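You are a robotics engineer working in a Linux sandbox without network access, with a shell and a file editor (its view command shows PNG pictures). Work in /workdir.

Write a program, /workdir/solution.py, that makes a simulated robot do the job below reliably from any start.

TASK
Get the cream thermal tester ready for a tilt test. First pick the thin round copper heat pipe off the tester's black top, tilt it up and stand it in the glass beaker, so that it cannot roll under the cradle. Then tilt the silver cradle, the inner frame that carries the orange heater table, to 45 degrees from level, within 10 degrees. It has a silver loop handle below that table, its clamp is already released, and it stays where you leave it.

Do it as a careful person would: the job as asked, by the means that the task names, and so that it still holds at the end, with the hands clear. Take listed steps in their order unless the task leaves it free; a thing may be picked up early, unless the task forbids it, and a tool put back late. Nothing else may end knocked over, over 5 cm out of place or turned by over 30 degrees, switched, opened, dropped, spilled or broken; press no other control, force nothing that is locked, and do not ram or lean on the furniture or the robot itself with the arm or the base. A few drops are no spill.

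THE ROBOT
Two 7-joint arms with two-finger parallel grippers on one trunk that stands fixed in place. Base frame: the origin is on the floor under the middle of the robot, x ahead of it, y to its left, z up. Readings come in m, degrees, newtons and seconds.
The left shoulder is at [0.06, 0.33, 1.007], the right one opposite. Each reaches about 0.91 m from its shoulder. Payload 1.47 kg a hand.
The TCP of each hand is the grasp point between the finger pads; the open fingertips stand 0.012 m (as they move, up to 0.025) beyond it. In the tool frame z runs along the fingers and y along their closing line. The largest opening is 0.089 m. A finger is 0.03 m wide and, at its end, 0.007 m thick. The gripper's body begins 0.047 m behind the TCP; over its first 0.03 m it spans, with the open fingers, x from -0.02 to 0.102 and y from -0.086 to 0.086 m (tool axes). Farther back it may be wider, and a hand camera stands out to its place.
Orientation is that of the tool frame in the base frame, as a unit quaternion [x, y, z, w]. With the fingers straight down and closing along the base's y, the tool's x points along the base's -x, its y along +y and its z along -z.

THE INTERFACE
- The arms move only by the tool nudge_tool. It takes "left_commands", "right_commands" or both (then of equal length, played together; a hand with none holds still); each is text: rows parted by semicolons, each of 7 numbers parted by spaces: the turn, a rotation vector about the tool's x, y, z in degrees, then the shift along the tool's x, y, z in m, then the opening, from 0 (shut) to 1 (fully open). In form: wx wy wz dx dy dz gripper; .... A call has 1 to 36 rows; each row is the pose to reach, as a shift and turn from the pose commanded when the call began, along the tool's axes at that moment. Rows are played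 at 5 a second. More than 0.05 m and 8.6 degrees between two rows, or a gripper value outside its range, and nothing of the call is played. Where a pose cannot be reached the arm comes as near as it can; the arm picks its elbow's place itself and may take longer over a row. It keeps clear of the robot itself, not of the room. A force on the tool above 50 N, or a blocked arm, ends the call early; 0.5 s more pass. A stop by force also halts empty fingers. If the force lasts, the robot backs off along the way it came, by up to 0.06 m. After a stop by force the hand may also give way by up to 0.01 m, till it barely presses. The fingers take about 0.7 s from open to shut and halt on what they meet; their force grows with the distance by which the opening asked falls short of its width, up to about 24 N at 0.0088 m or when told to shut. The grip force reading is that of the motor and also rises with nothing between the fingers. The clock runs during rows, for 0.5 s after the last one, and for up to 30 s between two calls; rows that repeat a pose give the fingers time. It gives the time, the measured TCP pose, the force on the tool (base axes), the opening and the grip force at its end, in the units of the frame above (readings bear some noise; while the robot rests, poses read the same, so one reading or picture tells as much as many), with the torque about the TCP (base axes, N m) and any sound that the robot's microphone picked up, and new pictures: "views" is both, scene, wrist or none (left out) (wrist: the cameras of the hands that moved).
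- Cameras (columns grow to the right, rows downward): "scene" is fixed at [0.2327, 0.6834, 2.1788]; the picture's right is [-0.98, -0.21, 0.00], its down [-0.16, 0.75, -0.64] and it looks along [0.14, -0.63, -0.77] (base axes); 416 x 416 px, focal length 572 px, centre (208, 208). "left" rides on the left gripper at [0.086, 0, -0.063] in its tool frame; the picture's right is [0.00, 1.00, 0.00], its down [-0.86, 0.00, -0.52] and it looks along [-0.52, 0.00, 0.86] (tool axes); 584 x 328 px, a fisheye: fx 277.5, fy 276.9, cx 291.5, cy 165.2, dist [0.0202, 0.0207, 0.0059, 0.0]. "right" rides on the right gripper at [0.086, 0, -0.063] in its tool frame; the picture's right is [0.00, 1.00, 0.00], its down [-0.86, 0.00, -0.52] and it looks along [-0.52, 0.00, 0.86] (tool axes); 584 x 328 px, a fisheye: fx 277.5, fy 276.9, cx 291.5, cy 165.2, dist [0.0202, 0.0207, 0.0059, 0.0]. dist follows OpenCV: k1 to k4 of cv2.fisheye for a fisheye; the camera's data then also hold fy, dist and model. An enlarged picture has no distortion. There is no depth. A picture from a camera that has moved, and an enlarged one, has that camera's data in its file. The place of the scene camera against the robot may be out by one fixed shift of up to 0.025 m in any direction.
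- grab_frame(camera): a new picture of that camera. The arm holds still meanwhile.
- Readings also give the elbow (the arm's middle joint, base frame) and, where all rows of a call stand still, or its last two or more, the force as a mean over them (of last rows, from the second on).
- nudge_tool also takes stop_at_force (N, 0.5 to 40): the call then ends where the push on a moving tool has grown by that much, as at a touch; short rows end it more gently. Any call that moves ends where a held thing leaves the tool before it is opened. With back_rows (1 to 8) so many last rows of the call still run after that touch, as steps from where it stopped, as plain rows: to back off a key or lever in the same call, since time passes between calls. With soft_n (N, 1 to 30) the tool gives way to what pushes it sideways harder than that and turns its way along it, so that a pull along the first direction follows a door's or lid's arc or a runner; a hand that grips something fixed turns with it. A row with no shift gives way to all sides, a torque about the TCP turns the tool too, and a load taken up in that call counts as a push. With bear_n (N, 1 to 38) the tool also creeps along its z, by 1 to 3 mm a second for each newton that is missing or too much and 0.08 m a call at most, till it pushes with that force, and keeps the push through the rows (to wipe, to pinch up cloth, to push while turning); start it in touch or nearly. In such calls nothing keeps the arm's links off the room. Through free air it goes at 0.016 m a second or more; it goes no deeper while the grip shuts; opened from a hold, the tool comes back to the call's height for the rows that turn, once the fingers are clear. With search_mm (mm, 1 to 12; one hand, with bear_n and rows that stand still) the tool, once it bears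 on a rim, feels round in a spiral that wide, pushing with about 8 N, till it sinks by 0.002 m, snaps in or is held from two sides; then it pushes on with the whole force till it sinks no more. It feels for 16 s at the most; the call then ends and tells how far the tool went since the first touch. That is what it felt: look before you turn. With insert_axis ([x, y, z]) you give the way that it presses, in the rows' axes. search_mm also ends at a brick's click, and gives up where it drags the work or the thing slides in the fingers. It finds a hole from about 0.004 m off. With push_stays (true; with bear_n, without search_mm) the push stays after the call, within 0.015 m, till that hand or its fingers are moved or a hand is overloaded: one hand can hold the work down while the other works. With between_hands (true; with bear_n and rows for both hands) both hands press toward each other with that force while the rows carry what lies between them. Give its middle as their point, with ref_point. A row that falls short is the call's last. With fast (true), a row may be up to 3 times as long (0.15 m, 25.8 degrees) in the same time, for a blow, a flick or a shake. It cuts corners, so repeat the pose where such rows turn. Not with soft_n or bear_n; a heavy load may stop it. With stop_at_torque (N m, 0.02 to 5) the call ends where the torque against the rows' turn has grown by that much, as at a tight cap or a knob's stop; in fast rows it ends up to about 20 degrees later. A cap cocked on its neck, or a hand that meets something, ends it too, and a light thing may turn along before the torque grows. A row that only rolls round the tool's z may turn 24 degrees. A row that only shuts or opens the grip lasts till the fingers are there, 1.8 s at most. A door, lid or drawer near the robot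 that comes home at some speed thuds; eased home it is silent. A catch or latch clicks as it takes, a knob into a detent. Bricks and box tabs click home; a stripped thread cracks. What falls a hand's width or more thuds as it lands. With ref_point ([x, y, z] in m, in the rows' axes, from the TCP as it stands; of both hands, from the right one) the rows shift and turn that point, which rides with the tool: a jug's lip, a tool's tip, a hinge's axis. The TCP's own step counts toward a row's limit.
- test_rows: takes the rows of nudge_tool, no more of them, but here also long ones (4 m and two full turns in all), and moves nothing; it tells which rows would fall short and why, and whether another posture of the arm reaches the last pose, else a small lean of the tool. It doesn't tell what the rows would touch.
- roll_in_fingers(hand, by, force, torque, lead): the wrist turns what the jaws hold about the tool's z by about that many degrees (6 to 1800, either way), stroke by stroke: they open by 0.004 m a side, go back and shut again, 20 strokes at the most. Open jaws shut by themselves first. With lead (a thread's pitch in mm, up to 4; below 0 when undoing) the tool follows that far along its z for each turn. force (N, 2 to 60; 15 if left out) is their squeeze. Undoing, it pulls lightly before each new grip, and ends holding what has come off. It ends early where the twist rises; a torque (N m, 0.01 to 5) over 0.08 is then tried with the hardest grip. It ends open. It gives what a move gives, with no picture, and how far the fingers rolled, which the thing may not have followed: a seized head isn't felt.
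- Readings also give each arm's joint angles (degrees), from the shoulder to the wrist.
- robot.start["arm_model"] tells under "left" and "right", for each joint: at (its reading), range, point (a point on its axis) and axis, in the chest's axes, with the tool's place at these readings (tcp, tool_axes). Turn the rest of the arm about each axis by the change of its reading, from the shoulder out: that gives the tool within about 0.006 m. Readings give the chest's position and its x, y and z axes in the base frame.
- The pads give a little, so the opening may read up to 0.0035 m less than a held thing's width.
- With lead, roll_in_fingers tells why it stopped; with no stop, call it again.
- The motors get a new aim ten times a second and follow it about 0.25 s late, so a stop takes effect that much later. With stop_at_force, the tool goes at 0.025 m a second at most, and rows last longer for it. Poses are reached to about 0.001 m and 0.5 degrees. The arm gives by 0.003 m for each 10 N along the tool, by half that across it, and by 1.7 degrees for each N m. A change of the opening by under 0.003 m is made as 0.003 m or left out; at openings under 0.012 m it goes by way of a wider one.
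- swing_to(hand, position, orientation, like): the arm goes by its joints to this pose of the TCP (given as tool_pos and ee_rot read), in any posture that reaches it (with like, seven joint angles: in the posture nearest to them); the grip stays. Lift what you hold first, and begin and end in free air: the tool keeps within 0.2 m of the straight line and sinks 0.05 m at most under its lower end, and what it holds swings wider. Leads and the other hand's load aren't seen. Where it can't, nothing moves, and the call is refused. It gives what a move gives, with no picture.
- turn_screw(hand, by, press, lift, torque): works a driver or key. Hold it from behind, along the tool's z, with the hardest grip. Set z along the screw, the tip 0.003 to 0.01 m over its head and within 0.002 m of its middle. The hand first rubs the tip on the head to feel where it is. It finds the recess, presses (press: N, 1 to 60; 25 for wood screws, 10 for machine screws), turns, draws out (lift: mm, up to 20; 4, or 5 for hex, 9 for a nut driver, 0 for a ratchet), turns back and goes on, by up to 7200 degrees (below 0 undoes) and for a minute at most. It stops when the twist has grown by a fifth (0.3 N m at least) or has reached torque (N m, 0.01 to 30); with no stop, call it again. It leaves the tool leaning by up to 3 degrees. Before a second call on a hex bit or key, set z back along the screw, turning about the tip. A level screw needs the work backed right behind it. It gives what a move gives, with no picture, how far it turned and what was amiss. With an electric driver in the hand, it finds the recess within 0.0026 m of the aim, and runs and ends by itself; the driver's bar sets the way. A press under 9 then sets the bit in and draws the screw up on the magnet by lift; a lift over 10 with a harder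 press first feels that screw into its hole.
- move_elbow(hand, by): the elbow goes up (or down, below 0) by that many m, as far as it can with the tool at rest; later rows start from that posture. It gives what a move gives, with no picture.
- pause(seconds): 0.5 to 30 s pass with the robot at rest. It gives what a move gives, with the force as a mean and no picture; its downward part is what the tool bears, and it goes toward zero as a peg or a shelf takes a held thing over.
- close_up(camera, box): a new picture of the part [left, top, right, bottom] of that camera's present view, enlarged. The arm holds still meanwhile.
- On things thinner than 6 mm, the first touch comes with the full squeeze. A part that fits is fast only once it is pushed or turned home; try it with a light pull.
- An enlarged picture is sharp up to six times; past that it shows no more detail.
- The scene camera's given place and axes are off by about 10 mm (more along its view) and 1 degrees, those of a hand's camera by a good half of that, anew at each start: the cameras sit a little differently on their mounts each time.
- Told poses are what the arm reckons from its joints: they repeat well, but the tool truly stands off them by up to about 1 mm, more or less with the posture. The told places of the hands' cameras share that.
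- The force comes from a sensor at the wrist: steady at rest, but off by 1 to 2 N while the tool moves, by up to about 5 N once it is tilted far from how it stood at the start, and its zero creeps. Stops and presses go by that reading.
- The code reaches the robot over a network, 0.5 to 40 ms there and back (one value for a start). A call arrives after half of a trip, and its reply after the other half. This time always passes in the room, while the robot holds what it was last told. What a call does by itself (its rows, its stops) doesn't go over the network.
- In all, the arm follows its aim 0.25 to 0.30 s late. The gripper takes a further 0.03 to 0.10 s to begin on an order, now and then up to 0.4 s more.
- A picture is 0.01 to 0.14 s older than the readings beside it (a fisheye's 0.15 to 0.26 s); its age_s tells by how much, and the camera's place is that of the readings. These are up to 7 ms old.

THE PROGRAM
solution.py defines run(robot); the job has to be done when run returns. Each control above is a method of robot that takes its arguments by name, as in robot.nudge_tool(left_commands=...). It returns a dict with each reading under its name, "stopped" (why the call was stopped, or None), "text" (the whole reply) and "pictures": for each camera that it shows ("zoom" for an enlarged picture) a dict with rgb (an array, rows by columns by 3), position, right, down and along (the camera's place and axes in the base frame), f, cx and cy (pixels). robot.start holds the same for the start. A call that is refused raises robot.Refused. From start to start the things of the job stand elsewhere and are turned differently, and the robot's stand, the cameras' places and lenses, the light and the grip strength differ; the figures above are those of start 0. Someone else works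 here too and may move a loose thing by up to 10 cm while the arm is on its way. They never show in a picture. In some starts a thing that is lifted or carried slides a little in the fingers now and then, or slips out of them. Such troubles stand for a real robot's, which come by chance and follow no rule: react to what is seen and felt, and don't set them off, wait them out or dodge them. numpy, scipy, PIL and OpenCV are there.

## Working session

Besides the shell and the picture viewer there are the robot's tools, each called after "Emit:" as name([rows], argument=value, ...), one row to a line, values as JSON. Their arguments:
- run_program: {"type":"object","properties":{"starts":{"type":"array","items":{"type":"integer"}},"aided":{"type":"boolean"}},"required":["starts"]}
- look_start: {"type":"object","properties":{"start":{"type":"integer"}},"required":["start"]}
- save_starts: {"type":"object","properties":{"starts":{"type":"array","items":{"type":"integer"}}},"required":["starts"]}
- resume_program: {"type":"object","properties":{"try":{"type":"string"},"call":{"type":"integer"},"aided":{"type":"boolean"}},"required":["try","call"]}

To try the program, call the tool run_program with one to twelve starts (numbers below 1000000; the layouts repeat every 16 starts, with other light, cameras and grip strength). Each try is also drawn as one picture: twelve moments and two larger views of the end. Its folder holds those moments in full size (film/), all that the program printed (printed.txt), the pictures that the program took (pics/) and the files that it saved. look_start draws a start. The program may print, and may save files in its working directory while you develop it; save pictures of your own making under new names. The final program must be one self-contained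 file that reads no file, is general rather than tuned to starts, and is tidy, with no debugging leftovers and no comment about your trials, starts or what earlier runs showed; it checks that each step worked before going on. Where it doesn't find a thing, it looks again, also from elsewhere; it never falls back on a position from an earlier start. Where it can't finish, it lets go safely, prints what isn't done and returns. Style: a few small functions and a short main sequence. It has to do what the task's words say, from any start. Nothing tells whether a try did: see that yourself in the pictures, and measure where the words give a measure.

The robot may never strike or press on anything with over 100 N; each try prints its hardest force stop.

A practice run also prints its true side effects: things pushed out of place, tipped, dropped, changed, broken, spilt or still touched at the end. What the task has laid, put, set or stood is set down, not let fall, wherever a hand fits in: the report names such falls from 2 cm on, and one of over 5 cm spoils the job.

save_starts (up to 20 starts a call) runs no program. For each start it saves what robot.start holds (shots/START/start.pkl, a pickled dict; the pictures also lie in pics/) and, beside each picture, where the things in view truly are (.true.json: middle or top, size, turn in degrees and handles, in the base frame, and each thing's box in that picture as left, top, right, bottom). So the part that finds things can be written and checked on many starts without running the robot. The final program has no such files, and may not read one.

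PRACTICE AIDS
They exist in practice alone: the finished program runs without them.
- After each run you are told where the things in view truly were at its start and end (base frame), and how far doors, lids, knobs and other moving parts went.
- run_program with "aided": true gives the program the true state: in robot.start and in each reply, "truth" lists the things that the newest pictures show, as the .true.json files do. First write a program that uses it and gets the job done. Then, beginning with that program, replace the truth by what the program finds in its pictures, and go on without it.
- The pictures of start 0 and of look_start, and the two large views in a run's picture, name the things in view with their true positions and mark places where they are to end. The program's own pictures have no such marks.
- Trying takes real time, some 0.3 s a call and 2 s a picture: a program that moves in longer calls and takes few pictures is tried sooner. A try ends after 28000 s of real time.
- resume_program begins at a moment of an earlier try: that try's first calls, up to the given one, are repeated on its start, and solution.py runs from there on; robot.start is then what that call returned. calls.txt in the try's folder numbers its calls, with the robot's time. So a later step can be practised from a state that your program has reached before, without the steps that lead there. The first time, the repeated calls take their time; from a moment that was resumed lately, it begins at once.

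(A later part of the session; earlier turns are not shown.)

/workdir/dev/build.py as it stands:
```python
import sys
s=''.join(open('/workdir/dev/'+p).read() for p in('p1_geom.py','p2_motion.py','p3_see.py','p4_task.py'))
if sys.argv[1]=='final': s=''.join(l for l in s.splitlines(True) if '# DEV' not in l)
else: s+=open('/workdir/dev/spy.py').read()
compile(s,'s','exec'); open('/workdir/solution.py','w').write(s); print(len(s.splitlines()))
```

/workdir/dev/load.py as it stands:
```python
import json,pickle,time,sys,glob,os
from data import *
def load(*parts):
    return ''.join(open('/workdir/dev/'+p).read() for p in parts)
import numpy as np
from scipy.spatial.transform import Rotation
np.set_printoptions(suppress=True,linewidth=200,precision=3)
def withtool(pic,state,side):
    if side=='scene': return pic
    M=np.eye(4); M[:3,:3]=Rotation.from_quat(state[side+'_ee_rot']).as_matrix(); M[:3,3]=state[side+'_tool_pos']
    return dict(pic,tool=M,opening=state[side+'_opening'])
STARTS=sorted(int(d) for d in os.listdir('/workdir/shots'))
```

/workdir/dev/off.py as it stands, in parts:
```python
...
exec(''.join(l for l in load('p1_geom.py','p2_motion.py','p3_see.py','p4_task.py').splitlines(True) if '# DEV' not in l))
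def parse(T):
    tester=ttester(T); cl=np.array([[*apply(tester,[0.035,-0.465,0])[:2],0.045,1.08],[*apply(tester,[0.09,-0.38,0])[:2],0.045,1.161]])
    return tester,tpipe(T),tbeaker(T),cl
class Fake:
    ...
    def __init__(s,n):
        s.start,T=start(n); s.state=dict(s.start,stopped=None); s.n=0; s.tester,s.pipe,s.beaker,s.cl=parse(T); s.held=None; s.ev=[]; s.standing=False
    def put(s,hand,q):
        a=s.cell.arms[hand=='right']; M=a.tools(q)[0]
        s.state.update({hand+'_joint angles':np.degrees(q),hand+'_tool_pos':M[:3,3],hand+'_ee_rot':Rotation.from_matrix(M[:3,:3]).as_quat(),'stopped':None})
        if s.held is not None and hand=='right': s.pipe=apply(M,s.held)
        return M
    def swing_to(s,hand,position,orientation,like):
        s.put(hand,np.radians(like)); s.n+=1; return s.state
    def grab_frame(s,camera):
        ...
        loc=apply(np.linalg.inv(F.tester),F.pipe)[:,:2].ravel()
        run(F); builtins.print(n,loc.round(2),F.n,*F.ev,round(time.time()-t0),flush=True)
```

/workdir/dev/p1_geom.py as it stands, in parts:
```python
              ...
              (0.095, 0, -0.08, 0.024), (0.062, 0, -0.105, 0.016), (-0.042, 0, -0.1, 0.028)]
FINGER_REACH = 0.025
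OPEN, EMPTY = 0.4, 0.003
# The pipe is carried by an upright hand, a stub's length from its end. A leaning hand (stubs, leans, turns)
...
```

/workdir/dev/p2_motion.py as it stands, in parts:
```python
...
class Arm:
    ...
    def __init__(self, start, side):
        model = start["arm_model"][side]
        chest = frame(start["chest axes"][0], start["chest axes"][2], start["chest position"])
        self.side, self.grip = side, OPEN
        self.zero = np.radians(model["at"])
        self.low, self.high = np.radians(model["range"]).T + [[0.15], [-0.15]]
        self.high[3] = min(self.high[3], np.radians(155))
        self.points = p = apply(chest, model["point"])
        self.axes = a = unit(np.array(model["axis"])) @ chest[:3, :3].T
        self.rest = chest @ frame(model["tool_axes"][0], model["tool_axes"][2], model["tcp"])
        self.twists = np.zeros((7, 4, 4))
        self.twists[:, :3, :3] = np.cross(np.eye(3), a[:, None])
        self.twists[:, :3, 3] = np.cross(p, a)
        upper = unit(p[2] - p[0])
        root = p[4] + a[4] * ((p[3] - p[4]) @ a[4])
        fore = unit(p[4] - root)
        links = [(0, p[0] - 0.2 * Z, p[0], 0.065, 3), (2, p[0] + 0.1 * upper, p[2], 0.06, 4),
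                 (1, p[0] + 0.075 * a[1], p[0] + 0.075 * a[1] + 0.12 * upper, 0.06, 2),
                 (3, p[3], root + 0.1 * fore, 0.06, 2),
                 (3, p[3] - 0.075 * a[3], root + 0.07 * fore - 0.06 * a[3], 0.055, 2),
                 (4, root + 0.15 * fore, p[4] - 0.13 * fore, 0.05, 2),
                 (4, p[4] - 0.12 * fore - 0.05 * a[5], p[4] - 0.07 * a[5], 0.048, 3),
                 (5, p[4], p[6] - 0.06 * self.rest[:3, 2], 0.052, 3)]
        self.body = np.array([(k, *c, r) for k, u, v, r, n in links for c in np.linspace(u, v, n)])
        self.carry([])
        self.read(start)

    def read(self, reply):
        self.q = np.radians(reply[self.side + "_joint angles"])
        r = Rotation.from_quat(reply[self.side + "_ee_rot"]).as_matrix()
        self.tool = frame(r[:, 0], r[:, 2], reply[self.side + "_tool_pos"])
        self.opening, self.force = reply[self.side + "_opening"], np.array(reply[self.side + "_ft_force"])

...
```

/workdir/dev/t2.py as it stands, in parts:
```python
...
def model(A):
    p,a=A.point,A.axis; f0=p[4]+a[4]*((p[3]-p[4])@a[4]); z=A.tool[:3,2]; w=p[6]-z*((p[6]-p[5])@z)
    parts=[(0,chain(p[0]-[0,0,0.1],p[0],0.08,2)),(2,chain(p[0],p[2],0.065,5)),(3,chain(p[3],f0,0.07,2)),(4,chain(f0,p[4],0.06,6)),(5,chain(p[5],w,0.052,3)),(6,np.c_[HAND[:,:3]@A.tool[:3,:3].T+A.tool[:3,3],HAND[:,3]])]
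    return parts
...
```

```bash
cd /workdir/dev; export OMP_NUM_THREADS=1; cat > off3.py <<'E'
import sys
src=open('/workdir/dev/off.py').read().replace("def parse(T):","STAND_BOXES[1:]=[((-0.125, -0.04, 0.7), (-0.045, 0.04, 1.55)),((-0.14, -0.14, 1.5), (0.01, 0.14, 1.62))]\ndef parse(T):")
exec(src)
E
(python3 off3.py 0 1 2 4 10 11 15 > o1.txt 2>&1; python3 off.py 5 >> o1.txt 2>&1) & python3 off.py 6 > o2.txt 2>&1; wait; cat o1.txt o2.txt
```

```text
1 [-0.03 -0.37 -0.06 -0.53] 25 slide 0.10 carry OK 46 10
2 [ 0.18 -0.27  0.02 -0.29] 33 slide 0.03 slide 0.03 slide 0.03 carry OK 46 14
4 [-0.2  -0.07 -0.1  -0.19] 33 slide 0.21 carry OK 46 9
10 [ 0.   -0.26 -0.15 -0.2 ] 32 slide 0.10 carry OK 46 9
11 [-0.16 -0.21 -0.15 -0.05] 31 carry OK 46 7
15 [-0.19 -0.04 -0.11 -0.18] 37 slide 0.10 carry OK 46 9
0 [ 0.01 -0.35 -0.09 -0.47] 28 carry OK 46 7
1 [-0.05 -0.29 -0.07 -0.45] 29 carry OK 46 7
2 [ 0.13 -0.27 -0.03 -0.29] 38 slide 0.03 slide 0.03 slide 0.03 slide 0.03 carry OK 46 15
3 [-0.   -0.22 -0.1  -0.35] 29 carry OK 46 7
4 [-0.15 -0.15 -0.04 -0.27] 27 carry OK 46 7
5 [-0.13 -0.54  0.03 -0.56] 32 carry OK 46 7
6 [-0.16 -0.22 -0.05 -0.33] 29 carry OK 46 7
7 [-0.17 -0.28 -0.12 -0.13] 30 carry OK 46 7
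8 [-0.1  -0.32  0.06 -0.3 ] 37 carry OK 46 7
9 [-0.12 -0.07 -0.17 -0.22] 30 carry OK 46 6
10 [ 0.05 -0.28 -0.1  -0.22] 33 carry OK 46 7
11 [-0.13 -0.26 -0.12 -0.1 ] 31 carry OK 46 7
12 [-0.06 -0.52 -0.2  -0.6 ] 30 carry OK 46 6
13 [-0.13 -0.24  0.02 -0.31] 31 carry OK 46 7
14 [-0.03 -0.28 -0.17 -0.34] 28 carry OK 46 7
15 [-0.14 -0.13 -0.07 -0.27] 33 carry OK 46 7
0 [-0.07 -0.21 -0.17 -0.34] 29 carry OK 46 7
1 [-0.1  -0.44 -0.12 -0.6 ] 30 carry OK 46 7
2 [ 0.23 -0.28  0.07 -0.3 ] 49 slide 0.01 slide 0.03 carry OK 46 14
3 [-0.01 -0.22 -0.1  -0.35] 29 carry OK 46 7
4 [-0.18 -0.16 -0.08 -0.28] 29 carry OK 46 7
5 [-0.15 -0.52  0.01 -0.54] 34 carry OK 46 6
6 [-0.19 -0.25 -0.08 -0.36] 27 carry OK 46 7
7 [-0.16 -0.25 -0.11 -0.1 ] 28 carry OK 46 7
8 [ 0.05 -0.25  0.21 -0.22] 37 slide 0.06 carry OK 46 9
9 [-0.13 -0.09 -0.17 -0.24] 31 carry OK 46 6
10 [-0.01 -0.3  -0.16 -0.25] 29 carry OK 46 7
11 [-0.16 -0.16 -0.15  0.  ] 38 slide 0.03 carry OK 46 9
12 [-0.01 -0.4  -0.14 -0.49] 27 carry OK 46 6
13 [-0.12 -0.27  0.03 -0.33] 31 carry OK 46 7
14 [-0.04 -0.29 -0.19 -0.35] 30 carry OK 46 7
15 [-0.19  0.05 -0.12 -0.08] 38 slide 0.06 slide 0.15 carry OK 46 11
```

```bash
cd /workdir/dev; python3 build.py dev
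```

```text
963
```

Emit:
run_program(starts=[83,81,82,84,75,79,74,72], aided=true)

```text
start 83: the program ran to its end; ended at 120 s after 70 calls; force stops 0; side effects: none; picture: runs/025_start83/film.png
truly, at the start (base frame, m): round heat pipe middle [0.52, -0.072, 0.915], turned -125.0 degrees; glass beaker middle [0.569, -0.406, 0.957], turned 17.0 degrees; force stand middle [-2.319, 1.028, 0.975], turned 90.0 degrees; tester tilting cradle middle [0.617, 0.221, 1.227], turned to -0.0 degrees (shut 0.0, open 90.0); tester cold plate ram middle [0.618, 0.211, 1.346], slid to 0.0 (shut 0.0, open 0.093); thermal tester emergency stop middle [0.46, -0.195, 0.934], slid to 0.0 (shut 0.0, open 0.008); lid middle [0.665, -0.255, 1.016], turned -145.0 degrees; alcohol spray bottle trigger middle [0.727, -0.217, 1.115], turned to -0.0 degrees (shut 0.0, open 20.0); grease tub middle [0.665, -0.255, 0.966], turned -145.0 degrees
truly, at the end (base frame, m): round heat pipe middle [0.582, -0.394, 0.984], turned 44.0 degrees; glass beaker middle [0.57, -0.405, 0.957], turned 17.0 degrees; force stand middle [-2.319, 1.028, 0.975], turned 90.0 degrees; tester tilting cradle middle [0.58, 0.221, 1.248], turned to 46.8 degrees (shut 0.0, open 90.0); tester cold plate ram middle [0.667, 0.211, 1.328], slid to 0.0004 (shut 0.0, open 0.093); tester tilt clamp middle [0.633, 0.402, 1.335], turned to 90.0 degrees (shut 0.0, open 90.0); thermal tester stop button middle [0.46, 0.23, 0.913], slid to -0.0 (shut 0.0, open 0.004)
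truly, parts that move: tester tilting cradle turns from 0 (shut) to 90 (open) degrees: -0 at the start, -0 to 46.8 on the way, 46.8 at the end; tester cold plate ram slides from 0 (shut) to 93 (open) mm: 0 at the start, 0 to 0.4 on the way, 0.4 at the end; thermal tester emergency stop slides from 0 (shut) to 8 (open) mm: 0 at the start, 0 to 0 on the way, 0 at the end; alcohol spray bottle trigger turns from 0 (shut) to 20 (open) degrees: -0 at the start, -0 to -0 on the way, -0 at the end; thermal tester stop button slides from 0 (shut) to 4 (open) mm: -0 at the start, -0 to -0 on the way, -0 at the end; thermal tester start button slides from 0 (shut) to 4 (open) mm: -0 at the start, -0 to -0 on the way, -0 at the end; tester tilt clamp turns from 0 (shut) to 90 (open) degrees: 90 at the start, 90 to 90 on the way, 90 at the end
The pipe stands in the beaker and the cradle is tilted by 47 degrees.

start 81: the program ran to its end; ended at 126 s after 70 calls; force stops 0; side effects: none; picture: runs/025_start81/film.png
truly, at the start (base frame, m): round heat pipe middle [0.627, -0.288, 0.914], turned -98.0 degrees; glass beaker middle [0.494, -0.329, 0.959], turned -103.0 degrees; tester tilting cradle middle [0.667, 0.171, 1.227], turned to -0.0 degrees (shut 0.0, open 90.0); tester cold plate ram middle [0.668, 0.161, 1.346], slid to 0.0 (shut 0.0, open 0.093); thermal tester start button middle [0.51, 0.3, 0.913], slid to -0.0 (shut 0.0, open 0.004); thermal tester emergency stop middle [0.51, -0.245, 0.934], slid to 0.0 (shut 0.0, open 0.008); thermal tester stop button middle [0.51, 0.18, 0.913], slid to -0.0 (shut 0.0, open 0.004); lid middle [0.715, -0.305, 1.016], turned -145.0 degrees
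truly, at the end (base frame, m): round heat pipe middle [0.499, -0.346, 0.986], turned -72.0 degrees; glass beaker middle [0.494, -0.33, 0.959], turned -103.0 degrees; tester tilting cradle middle [0.631, 0.171, 1.247], turned to 45.8 degrees (shut 0.0, open 90.0); tester cold plate ram middle [0.716, 0.161, 1.329], slid to 0.0004 (shut 0.0, open 0.093); tester tilt clamp middle [0.683, 0.352, 1.335], turned to 90.0 degrees (shut 0.0, open 90.0); thermal tester stop button middle [0.51, 0.18, 0.913], slid to -0.0 (shut 0.0, open 0.004); thermal tester start button middle [0.51, 0.3, 0.913], slid to -0.0 (shut 0.0, open 0.004)
truly, parts that move: tester tilting cradle turns from 0 (shut) to 90 (open) degrees: -0 at the start, -0 to 45.8 on the way, 45.8 at the end; tester cold plate ram slides from 0 (shut) to 93 (open) mm: 0 at the start, 0 to 0.4 on the way, 0.4 at the end; thermal tester start button slides from 0 (shut) to 4 (open) mm: -0 at the start, -0 to -0 on the way, -0 at the end; thermal tester emergency stop slides from 0 (shut) to 8 (open) mm: 0 at the start, 0 to 0 on the way, 0 at the end; thermal tester stop button slides from 0 (shut) to 4 (open) mm: -0 at the start, -0 to -0 on the way, -0 at the end; alcohol spray bottle trigger turns from 0 (shut) to 20 (open) degrees: -0 at the start, -0 to -0 on the way, -0 at the end; tester computer flap turns from 0 (shut) to 100 (open) degrees: 0 at the start, 0 to 0 on the way, 0 at the end; tester tilt clamp turns from 0 (shut) to 90 (open) degrees: 90 at the start, 90 to 90 on the way, 90 at the end
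The pipe stands in the beaker and the cradle is tilted by 46 degrees.

start 82: the program ran to its end; ended at 173 s after 102 calls; force stops 0; side effects: none; picture: runs/025_start82/film.png
truly, at the start (base frame, m): round heat pipe middle [0.46, -0.63, 0.914], turned 142.0 degrees; glass beaker middle [0.381, -0.502, 0.957], turned 178.0 degrees; tester tilting cradle middle [0.592, -0.351, 1.227], turned to -0.0 degrees (shut 0.0, open 90.0); tester cold plate ram middle [0.586, -0.358, 1.346], slid to 0.0 (shut 0.0, open 0.093)
truly, at the end (base frame, m): round heat pipe middle [0.396, -0.503, 0.984], turned -168.0 degrees; glass beaker middle [0.381, -0.502, 0.957], turned 178.0 degrees; tester tilting cradle middle [0.567, -0.325, 1.247], turned to 45.8 degrees (shut 0.0, open 90.0); tester cold plate ram middle [0.62, -0.392, 1.329], slid to 0.0004 (shut 0.0, open 0.093); tester tilt clamp middle [0.732, -0.233, 1.335], turned to 90.0 degrees (shut 0.0, open 90.0); thermal tester stop button middle [0.488, -0.233, 0.913], slid to -0.0 (shut 0.0, open 0.004)
truly, parts that move: tester tilting cradle turns from 0 (shut) to 90 (open) degrees: -0 at the start, -0 to 45.8 on the way, 45.8 at the end; tester cold plate ram slides from 0 (shut) to 93 (open) mm: 0 at the start, 0 to 0.4 on the way, 0.4 at the end; alcohol spray bottle trigger turns from 0 (shut) to 20 (open) degrees: -0 at the start, -0 to -0 on the way, -0 at the end; thermal tester emergency stop slides from 0 (shut) to 8 (open) mm: 0 at the start, 0 to 0 on the way, 0 at the end; thermal tester stop button slides from 0 (shut) to 4 (open) mm: -0 at the start, -0 to -0 on the way, -0 at the end; tester keyboard drawer slides from 0 (shut) to 270 (open) mm: 0 at the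 start, 0 to 0 on the way, 0 at the end; thermal tester start button slides from 0 (shut) to 4 (open) mm: -0 at the start, -0 to -0 on the way, -0 at the end; tester tilt clamp turns from 0 (shut) to 90 (open) degrees: 90 at the start, 90 to 90 on the way, 90 at the end
Once more, as the pipe lies elsewhere now
The pipe stands in the beaker and the cradle is tilted by 45 degrees.

start 84: the program ran to its end; ended at 133 s after 76 calls; force stops 0; side effects: none; picture: runs/025_start84/film.png
truly, at the start (base frame, m): round heat pipe middle [0.473, 0.031, 0.916], turned -48.0 degrees; glass beaker middle [0.557, -0.436, 0.957], turned -118.0 degrees; tester tilting cradle middle [0.617, 0.171, 1.227], turned to -0.0 degrees (shut 0.0, open 90.0); thermal tester emergency stop middle [0.46, -0.245, 0.934], slid to 0.0 (shut 0.0, open 0.008); thermal tester start button middle [0.46, 0.3, 0.913], slid to -0.0 (shut 0.0, open 0.004); tester cold plate ram middle [0.618, 0.161, 1.346], slid to 0.0 (shut 0.0, open 0.093); thermal tester stop button middle [0.46, 0.18, 0.913], slid to -0.0 (shut 0.0, open 0.004); lid middle [0.665, -0.305, 1.016], turned -145.0 degrees; alcohol spray bottle trigger middle [0.727, -0.267, 1.115], turned to -0.0 degrees (shut 0.0, open 20.0); grease tub middle [0.665, -0.305, 0.966], turned -145.0 degrees
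truly, at the end (base frame, m): round heat pipe middle [0.564, -0.423, 0.983], turned 61.0 degrees; glass beaker middle [0.557, -0.436, 0.957], turned -118.0 degrees; tester tilting cradle middle [0.583, 0.171, 1.245], turned to 42.2 degrees (shut 0.0, open 90.0); tester cold plate ram middle [0.663, 0.161, 1.331], slid to 0.0004 (shut 0.0, open 0.093); tester tilt clamp middle [0.633, 0.352, 1.335], turned to 90.0 degrees (shut 0.0, open 90.0); thermal tester stop button middle [0.46, 0.18, 0.913], slid to -0.0 (shut 0.0, open 0.004); thermal tester start button middle [0.46, 0.3, 0.913], slid to -0.0 (shut 0.0, open 0.004)
truly, parts that move: tester tilting cradle turns from 0 (shut) to 90 (open) degrees: -0 at the start, -0 to 42.2 on the way, 42.2 at the end; thermal tester emergency stop slides from 0 (shut) to 8 (open) mm: 0 at the start, 0 to 0 on the way, 0 at the end; thermal tester start button slides from 0 (shut) to 4 (open) mm: -0 at the start, -0 to -0 on the way, -0 at the end; tester cold plate ram slides from 0 (shut) to 93 (open) mm: 0 at the start, 0 to 0.4 on the way, 0.4 at the end; thermal tester stop button slides from 0 (shut) to 4 (open) mm: -0 at the start, -0 to -0 on the way, -0 at the end; alcohol spray bottle trigger turns from 0 (shut) to 20 (open) degrees: -0 at the start, -0 to -0 on the way, -0 at the end; tester tilt clamp turns from 0 (shut) to 90 (open) degrees: 90 at the start, 90 to 90 on the way, 90 at the end
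The pipe stands in the beaker and the cradle is tilted by 46 degrees.

start 75: the program ran to its end; ended at 146 s after 86 calls; force stops 0; side effects: none; picture: runs/025_start75/film.png
truly, at the start (base frame, m): round heat pipe middle [0.519, 0.027, 0.916], turned 87.0 degrees; glass beaker middle [0.493, -0.139, 0.959], turned 100.0 degrees; tester tilting cradle middle [0.667, 0.171, 1.227], turned to -0.0 degrees (shut 0.0, open 90.0); thermal tester emergency stop middle [0.51, -0.245, 0.934], slid to 0.0 (shut 0.0, open 0.008); thermal tester start button middle [0.51, 0.3, 0.913], slid to -0.0 (shut 0.0, open 0.004); thermal tester stop button middle [0.51, 0.18, 0.913], slid to -0.0 (shut 0.0, open 0.004); tester cold plate ram middle [0.668, 0.161, 1.346], slid to 0.0 (shut 0.0, open 0.093); lid middle [0.715, -0.305, 1.016], turned -145.0 degrees
truly, at the end (base frame, m): round heat pipe middle [0.501, -0.151, 0.986], turned 114.0 degrees; glass beaker middle [0.494, -0.139, 0.959], turned 100.0 degrees; tester tilting cradle middle [0.632, 0.171, 1.246], turned to 44.0 degrees (shut 0.0, open 90.0); tester cold plate ram middle [0.715, 0.161, 1.33], slid to 0.0004 (shut 0.0, open 0.093); tester tilt clamp middle [0.683, 0.352, 1.335], turned to 90.0 degrees (shut 0.0, open 90.0); thermal tester stop button middle [0.51, 0.18, 0.913], slid to -0.0 (shut 0.0, open 0.004)
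truly, parts that move: tester tilting cradle turns from 0 (shut) to 90 (open) degrees: -0 at the start, -0 to 44 on the way, 44 at the end; thermal tester emergency stop slides from 0 (shut) to 8 (open) mm: 0 at the start, 0 to 0 on the way, 0 at the end; thermal tester start button slides from 0 (shut) to 4 (open) mm: -0 at the start, -0 to -0 on the way, -0 at the end; thermal tester stop button slides from 0 (shut) to 4 (open) mm: -0 at the start, -0 to -0 on the way, -0 at the end; tester cold plate ram slides from 0 (shut) to 93 (open) mm: 0 at the start, 0 to 0.4 on the way, 0.4 at the end; alcohol spray bottle trigger turns from 0 (shut) to 20 (open) degrees: -0 at the start, -0 to -0 on the way, -0 at the end; tester tilt clamp turns from 0 (shut) to 90 (open) degrees: 90 at the start, 90 to 90 on the way, 90 at the end
Once more, as the pipe lies elsewhere now
The pipe stands in the beaker and the cradle is tilted by 44 degrees.

start 79: the program ran to its end; ended at 135 s after 79 calls; force stops 0; side effects: none; picture: runs/025_start79/film.png
truly, at the start (base frame, m): round heat pipe middle [0.524, -0.004, 0.916], turned -61.0 degrees; glass beaker middle [0.6, -0.549, 0.957], turned 101.0 degrees; tester tilting cradle middle [0.667, 0.121, 1.227], turned to -0.0 degrees (shut 0.0, open 90.0); thermal tester start button middle [0.51, 0.25, 0.913], slid to -0.0 (shut 0.0, open 0.004); thermal tester stop button middle [0.51, 0.13, 0.913], slid to -0.0 (shut 0.0, open 0.004); tester cold plate ram middle [0.668, 0.111, 1.346], slid to 0.0 (shut 0.0, open 0.093)
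truly, at the end (base frame, m): round heat pipe middle [0.603, -0.564, 0.983], turned -75.0 degrees; glass beaker middle [0.601, -0.55, 0.957], turned 101.0 degrees; tester tilting cradle middle [0.63, 0.121, 1.247], turned to 46.5 degrees (shut 0.0, open 90.0); tester cold plate ram middle [0.717, 0.111, 1.328], slid to 0.0004 (shut 0.0, open 0.093); tester tilt clamp middle [0.683, 0.302, 1.335], turned to 90.0 degrees (shut 0.0, open 90.0); thermal tester stop button middle [0.51, 0.13, 0.913], slid to -0.0 (shut 0.0, open 0.004)
truly, parts that move: tester tilting cradle turns from 0 (shut) to 90 (open) degrees: -0 at the start, -0 to 46.5 on the way, 46.5 at the end; thermal tester start button slides from 0 (shut) to 4 (open) mm: -0 at the start, -0 to -0 on the way, -0 at the end; thermal tester stop button slides from 0 (shut) to 4 (open) mm: -0 at the start, -0 to -0 on the way, -0 at the end; tester cold plate ram slides from 0 (shut) to 93 (open) mm: 0 at the start, 0 to 0.4 on the way, 0.4 at the end; thermal tester emergency stop slides from 0 (shut) to 8 (open) mm: 0 at the start, 0 to 0 on the way, 0 at the end; alcohol spray bottle trigger turns from 0 (shut) to 20 (open) degrees: -0 at the start, -0 to -0 on the way, -0 at the end; tester tilt clamp turns from 0 (shut) to 90 (open) degrees: 90 at the start, 90 to 90 on the way, 90 at the end
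The pipe stands in the beaker and the cradle is tilted by 45 degrees.

start 74: the program ran to its end; ended at 122 s after 76 calls; force stops 0; side effects: none; picture: runs/025_start74/film.png
truly, at the start (base frame, m): round heat pipe middle [0.551, -0.067, 0.915], turned 159.0 degrees; glass beaker middle [0.511, -0.401, 0.959], turned -30.0 degrees; tester tilting cradle middle [0.617, 0.171, 1.227], turned to -0.0 degrees (shut 0.0, open 90.0); thermal tester emergency stop middle [0.46, -0.245, 0.934], slid to 0.0 (shut 0.0, open 0.008); thermal tester start button middle [0.46, 0.3, 0.913], slid to -0.0 (shut 0.0, open 0.004); tester cold plate ram middle [0.618, 0.161, 1.346], slid to 0.0 (shut 0.0, open 0.093); thermal tester stop button middle [0.46, 0.18, 0.913], slid to -0.0 (shut 0.0, open 0.004); lid middle [0.665, -0.305, 1.016], turned -145.0 degrees; alcohol spray bottle trigger middle [0.727, -0.267, 1.115], turned to -0.0 degrees (shut 0.0, open 20.0); grease tub middle [0.665, -0.305, 0.966], turned -145.0 degrees
truly, at the end (base frame, m): round heat pipe middle [0.523, -0.39, 0.986], turned -120.0 degrees; glass beaker middle [0.511, -0.401, 0.959], turned -30.0 degrees; tester tilting cradle middle [0.582, 0.171, 1.246], turned to 44.5 degrees (shut 0.0, open 90.0); tester cold plate ram middle [0.665, 0.161, 1.33], slid to 0.0004 (shut 0.0, open 0.093); tester tilt clamp middle [0.633, 0.352, 1.335], turned to 90.0 degrees (shut 0.0, open 90.0); thermal tester stop button middle [0.46, 0.18, 0.913], slid to -0.0 (shut 0.0, open 0.004); thermal tester start button middle [0.46, 0.3, 0.913], slid to -0.0 (shut 0.0, open 0.004)
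truly, parts that move: tester tilting cradle turns from 0 (shut) to 90 (open) degrees: -0 at the start, -0 to 44.5 on the way, 44.5 at the end; thermal tester emergency stop slides from 0 (shut) to 8 (open) mm: 0 at the start, 0 to 0 on the way, 0 at the end; thermal tester start button slides from 0 (shut) to 4 (open) mm: -0 at the start, -0 to -0 on the way, -0 at the end; tester cold plate ram slides from 0 (shut) to 93 (open) mm: 0 at the start, 0 to 0.4 on the way, 0.4 at the end; thermal tester stop button slides from 0 (shut) to 4 (open) mm: -0 at the start, -0 to -0 on the way, -0 at the end; alcohol spray bottle trigger turns from 0 (shut) to 20 (open) degrees: -0 at the start, -0 to -0 on the way, -0 at the end; tester tilt clamp turns from 0 (shut) to 90 (open) degrees: 90 at the start, 90 to 90 on the way, 90 at the end
Once more, as the pipe lies elsewhere now
The pipe stands in the beaker and the cradle is tilted by 45 degrees.

start 72: the program ran to its end; ended at 153 s after 86 calls; force stops 0; side effects: none; picture: runs/025_start72/film.png
truly, at the start (base frame, m): round heat pipe middle [0.373, -0.564, 0.914], turned -36.0 degrees; glass beaker middle [0.093, -0.643, 0.959], turned -3.0 degrees; tester tilting cradle middle [0.522, -0.351, 1.227], turned to -0.0 degrees (shut 0.0, open 90.0); tester cold plate ram middle [0.516, -0.358, 1.346], slid to 0.0 (shut 0.0, open 0.093)
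truly, at the end (base frame, m): round heat pipe middle [0.117, -0.63, 0.994], turned -137.0 degrees; glass beaker middle [0.093, -0.643, 0.959], turned -3.0 degrees; tester tilting cradle middle [0.496, -0.326, 1.247], turned to 45.3 degrees (shut 0.0, open 90.0); tester cold plate ram middle [0.549, -0.392, 1.329], slid to 0.0004 (shut 0.0, open 0.093); tester tilt clamp middle [0.661, -0.233, 1.335], turned to 90.0 degrees (shut 0.0, open 90.0); thermal tester stop button middle [0.417, -0.233, 0.913], slid to -0.0 (shut 0.0, open 0.004)
truly, parts that move: tester tilting cradle turns from 0 (shut) to 90 (open) degrees: -0 at the start, -0 to 45.3 on the way, 45.3 at the end; tester cold plate ram slides from 0 (shut) to 93 (open) mm: 0 at the start, 0 to 0.4 on the way, 0.4 at the end; thermal tester emergency stop slides from 0 (shut) to 8 (open) mm: 0 at the start, 0 to 0 on the way, 0 at the end; alcohol spray bottle trigger turns from 0 (shut) to 20 (open) degrees: -0 at the start, -0 to -0 on the way, -0 at the end; thermal tester stop button slides from 0 (shut) to 4 (open) mm: -0 at the start, -0 to -0 on the way, -0 at the end; thermal tester start button slides from 0 (shut) to 4 (open) mm: -0 at the start, -0 to -0 on the way, -0 at the end; tester tilt clamp turns from 0 (shut) to 90 (open) degrees: 90 at the start, 90 to 90 on the way, 90 at the end
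The pipe stands in the beaker and the cradle is tilted by 45 degrees.
```

```bash
cd /workdir/runs; for d in 025_*; do echo $d $(grep -o 'off [0-9.]*' $d/trace.txt | cut -c5- | sort -rn | head -4) $(grep -c REFUSED $d/trace.txt); done; grep -v '  pic\|  swing' 025_start72/trace.txt | cut -c1-220
```

```text
025_start72 19.5 15.7 14.6 4.9 0
025_start74 30.0 6.9 6.8 5.8 0
025_start75 5.6 5.4 5.0 4.7 0
025_start79 6.4 6.2 5.7 5.1 0
025_start81 9.2 5.4 3.7 2.9 0
025_start82 19.1 12.8 10.1 5.1 0
025_start83 23.5 17.6 12.2 10.1 0
025_start84 30.1 13.4 8.0 7.3 0
tester False [ 0.5199 -0.3622] -40.51423422706977
clutter [[ 0.2272 -0.7129  0.045   1.161 ]
 [ 0.3156 -0.6811  0.045   1.161 ]] [(array([ 0.0967, -0.6432,  1.006 ]), np.float64(0.4192875706464042)), (array([ 0.1402, -0.7143,  1.006 ]), np.float64(0.26563684187507697)), (array([ 0.0607, -0.5563,  1.006 ]), np.fl
beaker [ 0.1017 -0.6412  1.006 ] 0.6820632031694374 0.005385164807134679
pipe [ 0.376  -0.5549  0.915 ] [0.8089 0.7446 0.8393]
pipe [ 0.3819 -0.5748  0.915 ] [0.8096]
pipe [ 0.3779 -0.5731  0.915 ] [0.7209]
  stop 32 grip_pipe nudge_tool stopped in row 16 (right hand): the force on the tool changed by as much as was asked; the commanded
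grip 0.0082 -0.003748711305964325 [ 0.7 -0.4  5.1] -29.69944757572775
slide 184 9.839275585209865
  MOVED 35 slide_clear round heat pipe [0.372, -0.566, 0.914] -> [0.341, -0.566, 0.918] -36.0 -36.0 1
  MOVED 36 slide_clear round heat pipe [0.341, -0.566, 0.918] -> [0.341, -0.566, 0.914] -36.0 -35.0 1
  stop 36 slide_clear nudge_tool stopped in row 7 (right hand): the force on the tool changed by as much as was asked; the commanded 
pipe [ 0.3473 -0.5775  0.915 ] [0.7994]
pipe [ 0.3423 -0.5731  0.915 ] [0.715]
pipe [ 0.3405 -0.572   0.915 ] [0.6981]
  stop 49 grip_pipe nudge_tool stopped in row 16 (right hand): the force on the tool changed by as much as was asked; the commanded
  MOVED 51 grip_pipe round heat pipe [0.341, -0.566, 0.914] -> [0.339, -0.57, 0.914] -35.0 -35.0 1
grip 0.0074 -0.0039000000000000146 [-0.5 -1.2  4.3] 0.15050564038916614
  MOVED 52 carry_to_beaker round heat pipe [0.339, -0.57, 0.914] -> [0.337, -0.57, 1.033] -35.0 -35.0 0
  MOVED 53 locate_beaker round heat pipe [0.337, -0.57, 1.033] -> [0.283, -0.554, 1.188] -35.0 2.0 15
  MOVED 54 locate_beaker round heat pipe [0.283, -0.554, 1.188] -> [0.171, -0.594, 1.226] 2.0 36.0 25
  MOVED 55 locate_beaker round heat pipe [0.171, -0.594, 1.226] -> [0.12, -0.678, 1.11] 36.0 70.0 35
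beaker [ 0.1022 -0.6452  1.006 ] 0.722269464973299 0.0040311288741491855
  MOVED 57 lower_into_beaker round heat pipe [0.12, -0.678, 1.11] -> [0.132, -0.629, 1.154] 70.0 26.0 40
  MOVED 58 lower_into_beaker round heat pipe [0.132, -0.629, 1.154] -> [0.141, -0.593, 1.195] 26.0 -12.0 53
  MOVED 59 lower_into_beaker round heat pipe [0.141, -0.593, 1.195] -> [0.146, -0.56, 1.23] -12.0 -28.0 66
  MOVED 60 lower_into_beaker round heat pipe [0.146, -0.56, 1.23] -> [0.149, -0.604, 1.165] -28.0 -48.0 76
  MOVED 61 lower_into_beaker round heat pipe [0.149, -0.604, 1.165] -> [0.127, -0.62, 1.122] -48.0 -137.0 79
  MOVED 62 lower_into_beaker round heat pipe [0.127, -0.62, 1.122] -> [0.117, -0.63, 1.02] -137.0 -136.0 79
  MOVED 63 lower_into_beaker round heat pipe [0.117, -0.63, 1.02] -> [0.116, -0.63, 0.994] -136.0 -136.0 79
  stop 63 lower_into_beaker nudge_tool stopped in row 20 (right hand): the force on the tool changed by as much as was asked; the commanded
bottom -0.0012413920089751063
stands 0.6959180943667889 0.6959180943667889
stands 0.48144461995734494 0.4476273013278842
tilt 0.11779468651845867 [ 0.  -0.4  2.5] 0.0086
tilt 5.578668735945034 [  8.6  -3.7 -11.3] 0.0086
tilt 13.301024240116659 [  9.5  -3.9 -12.6] 0.0086
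tilt 21.193691782930113 [  8.8  -5.  -12.5] 0.0086
tilt 28.88355810243219 [  4.1  -5.2 -15.9] 0.0086
tilt 37.84943684511735 [  6.8  -4.8 -16.1] 0.0086
tilt 45.418547358836776 [  5.8  -4.5 -18.2] 0.0086
The pipe stands in the beaker and the cradle is tilted by 45 degrees.
```

View /workdir/runs/025_start72/film.png

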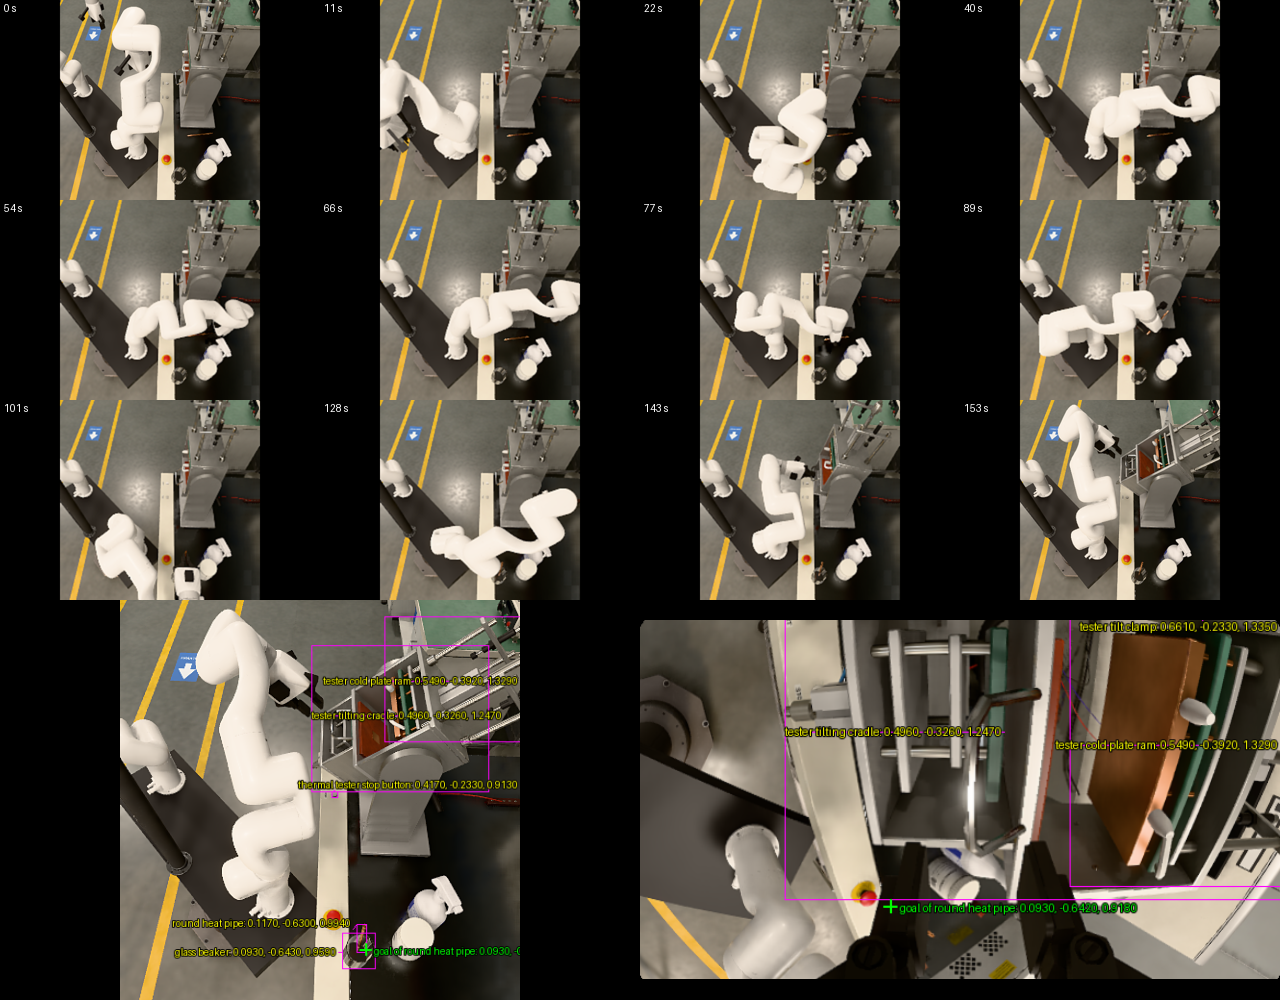

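```bash
cd /workdir/runs; grep -H 'swing.*\] \[.*\] off.*\[' 025_*/trace.txt | sed 's/025_start//; s/.trace.txt: *swing//' | cut -c1-210; grep -B2 -A4 'off 30' 025_start74/trace.txt 025_start84/trace.txt -h | cut -c1-130
```

```text
72 22 grip_pipe right [ 0.186 -0.619  1.175] [  28.  -73.  -38.  108.  -36.  112. -125.] off 19.5 dt 1.3 [ 0.186 -0.619  1.175] [   8.  -58.  -43.  110.  -22.  102. -142.] [-0.1, 0.1, 0.4]
72 54 locate_beaker right [ 0.128 -0.617  1.232] [  0. -64. -36. 106. -22. 103. -69.] off 15.7 dt 1.6 [ 0.129 -0.617  1.232] [-16. -54. -37. 107. -11.  98. -82.] [-0.1, 0.4, -0.1]
72 55 locate_beaker right [ 0.095 -0.721  1.109] [  23.  -81.  -56.   94.  -34.  114. -100.] off 14.6 dt 1.3 [ 0.096 -0.72   1.108] [  14.  -66.  -66.   96.  -22.  106. -112.] [0.3, 0.5, 0.2]
74 4 park left [0.06  0.71  1.207] [  42.  -69.  -33.   82.  -64.  145. -121.] off 30.0 dt 2.0 [0.06  0.71  1.207] [  12.  -46.  -51.   87.  -40.  120. -141.] [0.1, 0.0, 0.1]
81 57 tilt_cradle right [ 0.536 -0.124  1.155] [ 51.   6.   1. 108. -79.  95.  73.] off 9.2 dt 1.3 [ 0.535 -0.125  1.154] [ 42.   6.  10. 108. -79.  96.  73.] [0.9, 1.7, -1.8]
82 40 grip_pipe right [ 0.465 -0.707  1.429] [-65.   3.  29.  57. -16.  74.  -2.] off 10.1 dt 1.9 [ 0.464 -0.707  1.43 ] [-55.   3.  19.  56. -15.  74.  -2.] [-0.3, -0.2, 0.3]
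82 53 grip_pipe right [ 0.506 -0.632  1.263] [  5.   4. -48.  72.  17.  84. 146.] off 12.8 dt 1.3 [ 0.506 -0.633  1.263] [ -6.   3. -36.  73.  15.  84. 147.] [-0.4, 0.4, 0.0]
82 69 lower_into_beaker right [ 0.361 -0.634  1.237] [ 20. -65. -37. 130. -57.  56. -23.] off 19.1 dt 2.1 [ 0.361 -0.634  1.237] [  2. -54. -33. 132. -38.  43. -35.] [-0.3, 0.1, 0.1]
83 14 survey right [ 0.439 -0.016  1.253] [118. -11. -52.  87. -46.  91.  75.] off 10.1 dt 1.7 [ 0.439 -0.016  1.252] [108. -10. -45.  87. -44.  89.  74.] [-0.6, -0.9, 0.0]
83 41 lower_into_beaker right [ 0.583 -0.393  1.171] [ 75. -73. -68. 124. -24.  34. -41.] off 23.5 dt 1.5 [ 0.582 -0.393  1.171] [ 69. -61. -68. 125.  -1.  31. -57.] [1.1, -0.1, 0.3]
83 47 pipe_stands right [ 0.402 -0.503  1.166] [ 27. -68. -50. 136.  -7.  53. -47.] off 17.6 dt 2.0 [ 0.402 -0.503  1.167] [ 16. -57. -46. 135.  10.  54. -61.] [0.5, -0.1, 0.2]
83 56 tilt_cradle right [ 0.497 -0.099  1.265] [ 61.  -0. -12.  82. -46.  94. -52.] off 8.2 dt 1.4 [ 0.497 -0.098  1.265] [ 53.  -0.  -4.  82. -46.  94. -52.] [-1.3, -1.2, 0.0]
83 57 tilt_cradle right [0.428 0.031 1.307] [ 74.  -0.  -4.  84. -63.  92. -21.] off 12.2 dt 1.4 [0.428 0.031 1.307] [ 62.   0.   8.  84. -63.  92. -21.] [-1.3, -1.2, 0.3]
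84 4 park left [0.06  0.71  1.207] [  42.  -69.  -33.   82.  -64.  145. -121.] off 30.1 dt 1.9 [0.06  0.709 1.207] [  12.  -46.  -51.   87.  -40.  120. -141.] [0.2, 0.1, 0.1]
84 63 tilt_cradle right [ 0.44  -0.001  1.174] [ 72.  -0.  -5. 103. -63.  90. -43.] off 13.4 dt 1.4 [ 0.44  -0.     1.174] [ 59.  -0.   8. 103. -63.  90. -43.] [0.7, -0.6, -0.3]
  swing 3 park left [0.277 0.565 1.231] [  69.  -62.  -33.   89.  -49.  137. -125.] off 1.9 dt 1.6
  swing 4 park left [0.06  0.71  1.207] [  42.  -69.  -33.   82.  -64.  145. -121.] off 30.0 dt 2.0 [0.06  0.71  1.207] [  12.  -4
  swing 5 park left [0.06  0.71  1.207] [  12.  -47.  -51.   86.  -41.  120. -141.] off 0.5 dt 1.0
  swing 6 survey right [ 0.409 -0.376  1.255] [  95.  -44.  -46.   79.  -39.  126. -141.] off 2.1 dt 1.6
  swing 7 survey right [ 0.47  -0.422  1.268] [ 111.  -41.  -60.   60.  -50.  130. -144.] off 1.7 dt 1.1
  pic 8 3 survey 11.2
--
  swing 3 park left [0.277 0.565 1.231] [  69.  -62.  -33.   89.  -49.  137. -125.] off 2.1 dt 1.5
  swing 4 park left [0.06  0.71  1.207] [  42.  -69.  -33.   82.  -64.  145. -121.] off 30.1 dt 1.9 [0.06  0.709 1.207] [  12.  -4
  swing 5 park left [0.06  0.71  1.207] [  13.  -47.  -51.   86.  -41.  120. -141.] off 0.6 dt 1.0
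  swing 6 survey right [ 0.406 -0.377  1.256] [  95.  -45.  -45.   79.  -39.  126. -141.] off 1.9 dt 1.6
  swing 7 survey right [ 0.466 -0.423  1.268] [ 110.  -41.  -58.   61.  -51.  131. -144.] off 1.8 dt 1.1
  pic 8 3 survey 10.9
```

```bash
cd /workdir/dev; export OMP_NUM_THREADS=1; cat > off4.py <<'E'
import sys,os
src=open('/workdir/dev/off.py').read().replace("        s.put(hand,np.radians(like));","        s.j2.append(abs(like[1])); s.put(hand,np.radians(like));").replace("s.held=None; s.ev=[]","s.j2=[]; s.held=None; s.ev=[]").replace("F.n,*F.ev","F.n,'low',int((np.array(F.j2)>62).sum()),round(max(F.j2)),*F.ev")
exec(src)
E
python3 off4.py 0 > o1.txt 2>&1 &
sleep 3; cp p2_motion.py old/p2_v21.py; python3 - <<'E'
f='/workdir/dev/p2_motion.py'; s=open(f).read()
a='''        self.low, self.high = np.radians(model["range"]).T + [[0.15], [-0.15]]
        self.high[3] = min(self.high[3], np.radians(155))
'''
b='''        self.low, self.high = np.radians(np.clip(np.transpose(model["range"]) + [[9], [-9]], -JOINT_SPAN, JOINT_SPAN))
'''
assert a in s; open(f,'w').write(s.replace(a,b))
f='/workdir/dev/p1_geom.py'; s=open(f).read()
a='FINGER_REACH = 0.025\n'
open(f,'w').write(s.replace(a,'JOINT_SPAN = np.array([180, 80, 180, 155, 180, 180, 180])         # the elbow stays up and never folds shut\n'+a))
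E
python3 off4.py 0 > o2.txt 2>&1; wait; cut -d']' -f2 o1.txt | paste - <(cut -d']' -f2 o2.txt) | expand -t 60
```

```text
 27 low 0 56 carry OK 46 7                                   27 low 0 57 carry OK 46 7
 26 low 0 49 slide 0.10 carry OK 46 9                        26 low 0 49 slide 0.10 carry OK 46 9
 32 low 0 60 slide 0.03 slide 0.03 carry OK 46 12            32 low 0 60 slide 0.03 slide 0.03 slide 0.05 carry OK 46 13
 27 low 0 57 carry OK 46 7                                   27 low 0 56 carry OK 46 7
 36 low 5 89 slide 0.21 carry OK 46 10                       32 low 0 61 slide 0.21 carry OK 46 10
 30 low 3 76 carry OK 46 7                                   28 low 0 57 carry OK 46 7
 32 low 10 79 carry OK 46 8                                  28 low 0 55 carry OK 46 7
 28 low 0 50 carry OK 46 7                                   27 low 0 48 carry OK 46 7
 31 low 2 70 carry OK 46 11                                  34 low 0 60 carry ! the right arm finds no clear way ! the right arm finds no clear way ! the right arm finds no clear way ! the right arm finds no clear way Not done: tilting the cradle (the handle did not come along) 80
 37 low 0 54 carry OK 46 7                                   31 low 0 57 carry OK 46 7
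 32 low 1 62 slide 0.09 carry OK 46 10                       30 low 0 45 slide 0.10 carry OK 46 10
 35 low 3 76 slide 0.05 carry OK 46 10                       36 low 0 49 slide 0.05 carry OK 46 10
 29 low 4 72 carry OK 46 7                                   30 low 0 61 carry OK 46 8
 28 low 7 84 carry OK 46 7                                   26 low 0 48 carry OK 46 7
 30 low 3 67 carry OK 46 8                                   30 low 0 58 carry OK 46 7
 34 low 0 48 slide 0.10 carry OK 46 10                       31 low 0 59 slide 0.20 carry OK 46 10
```

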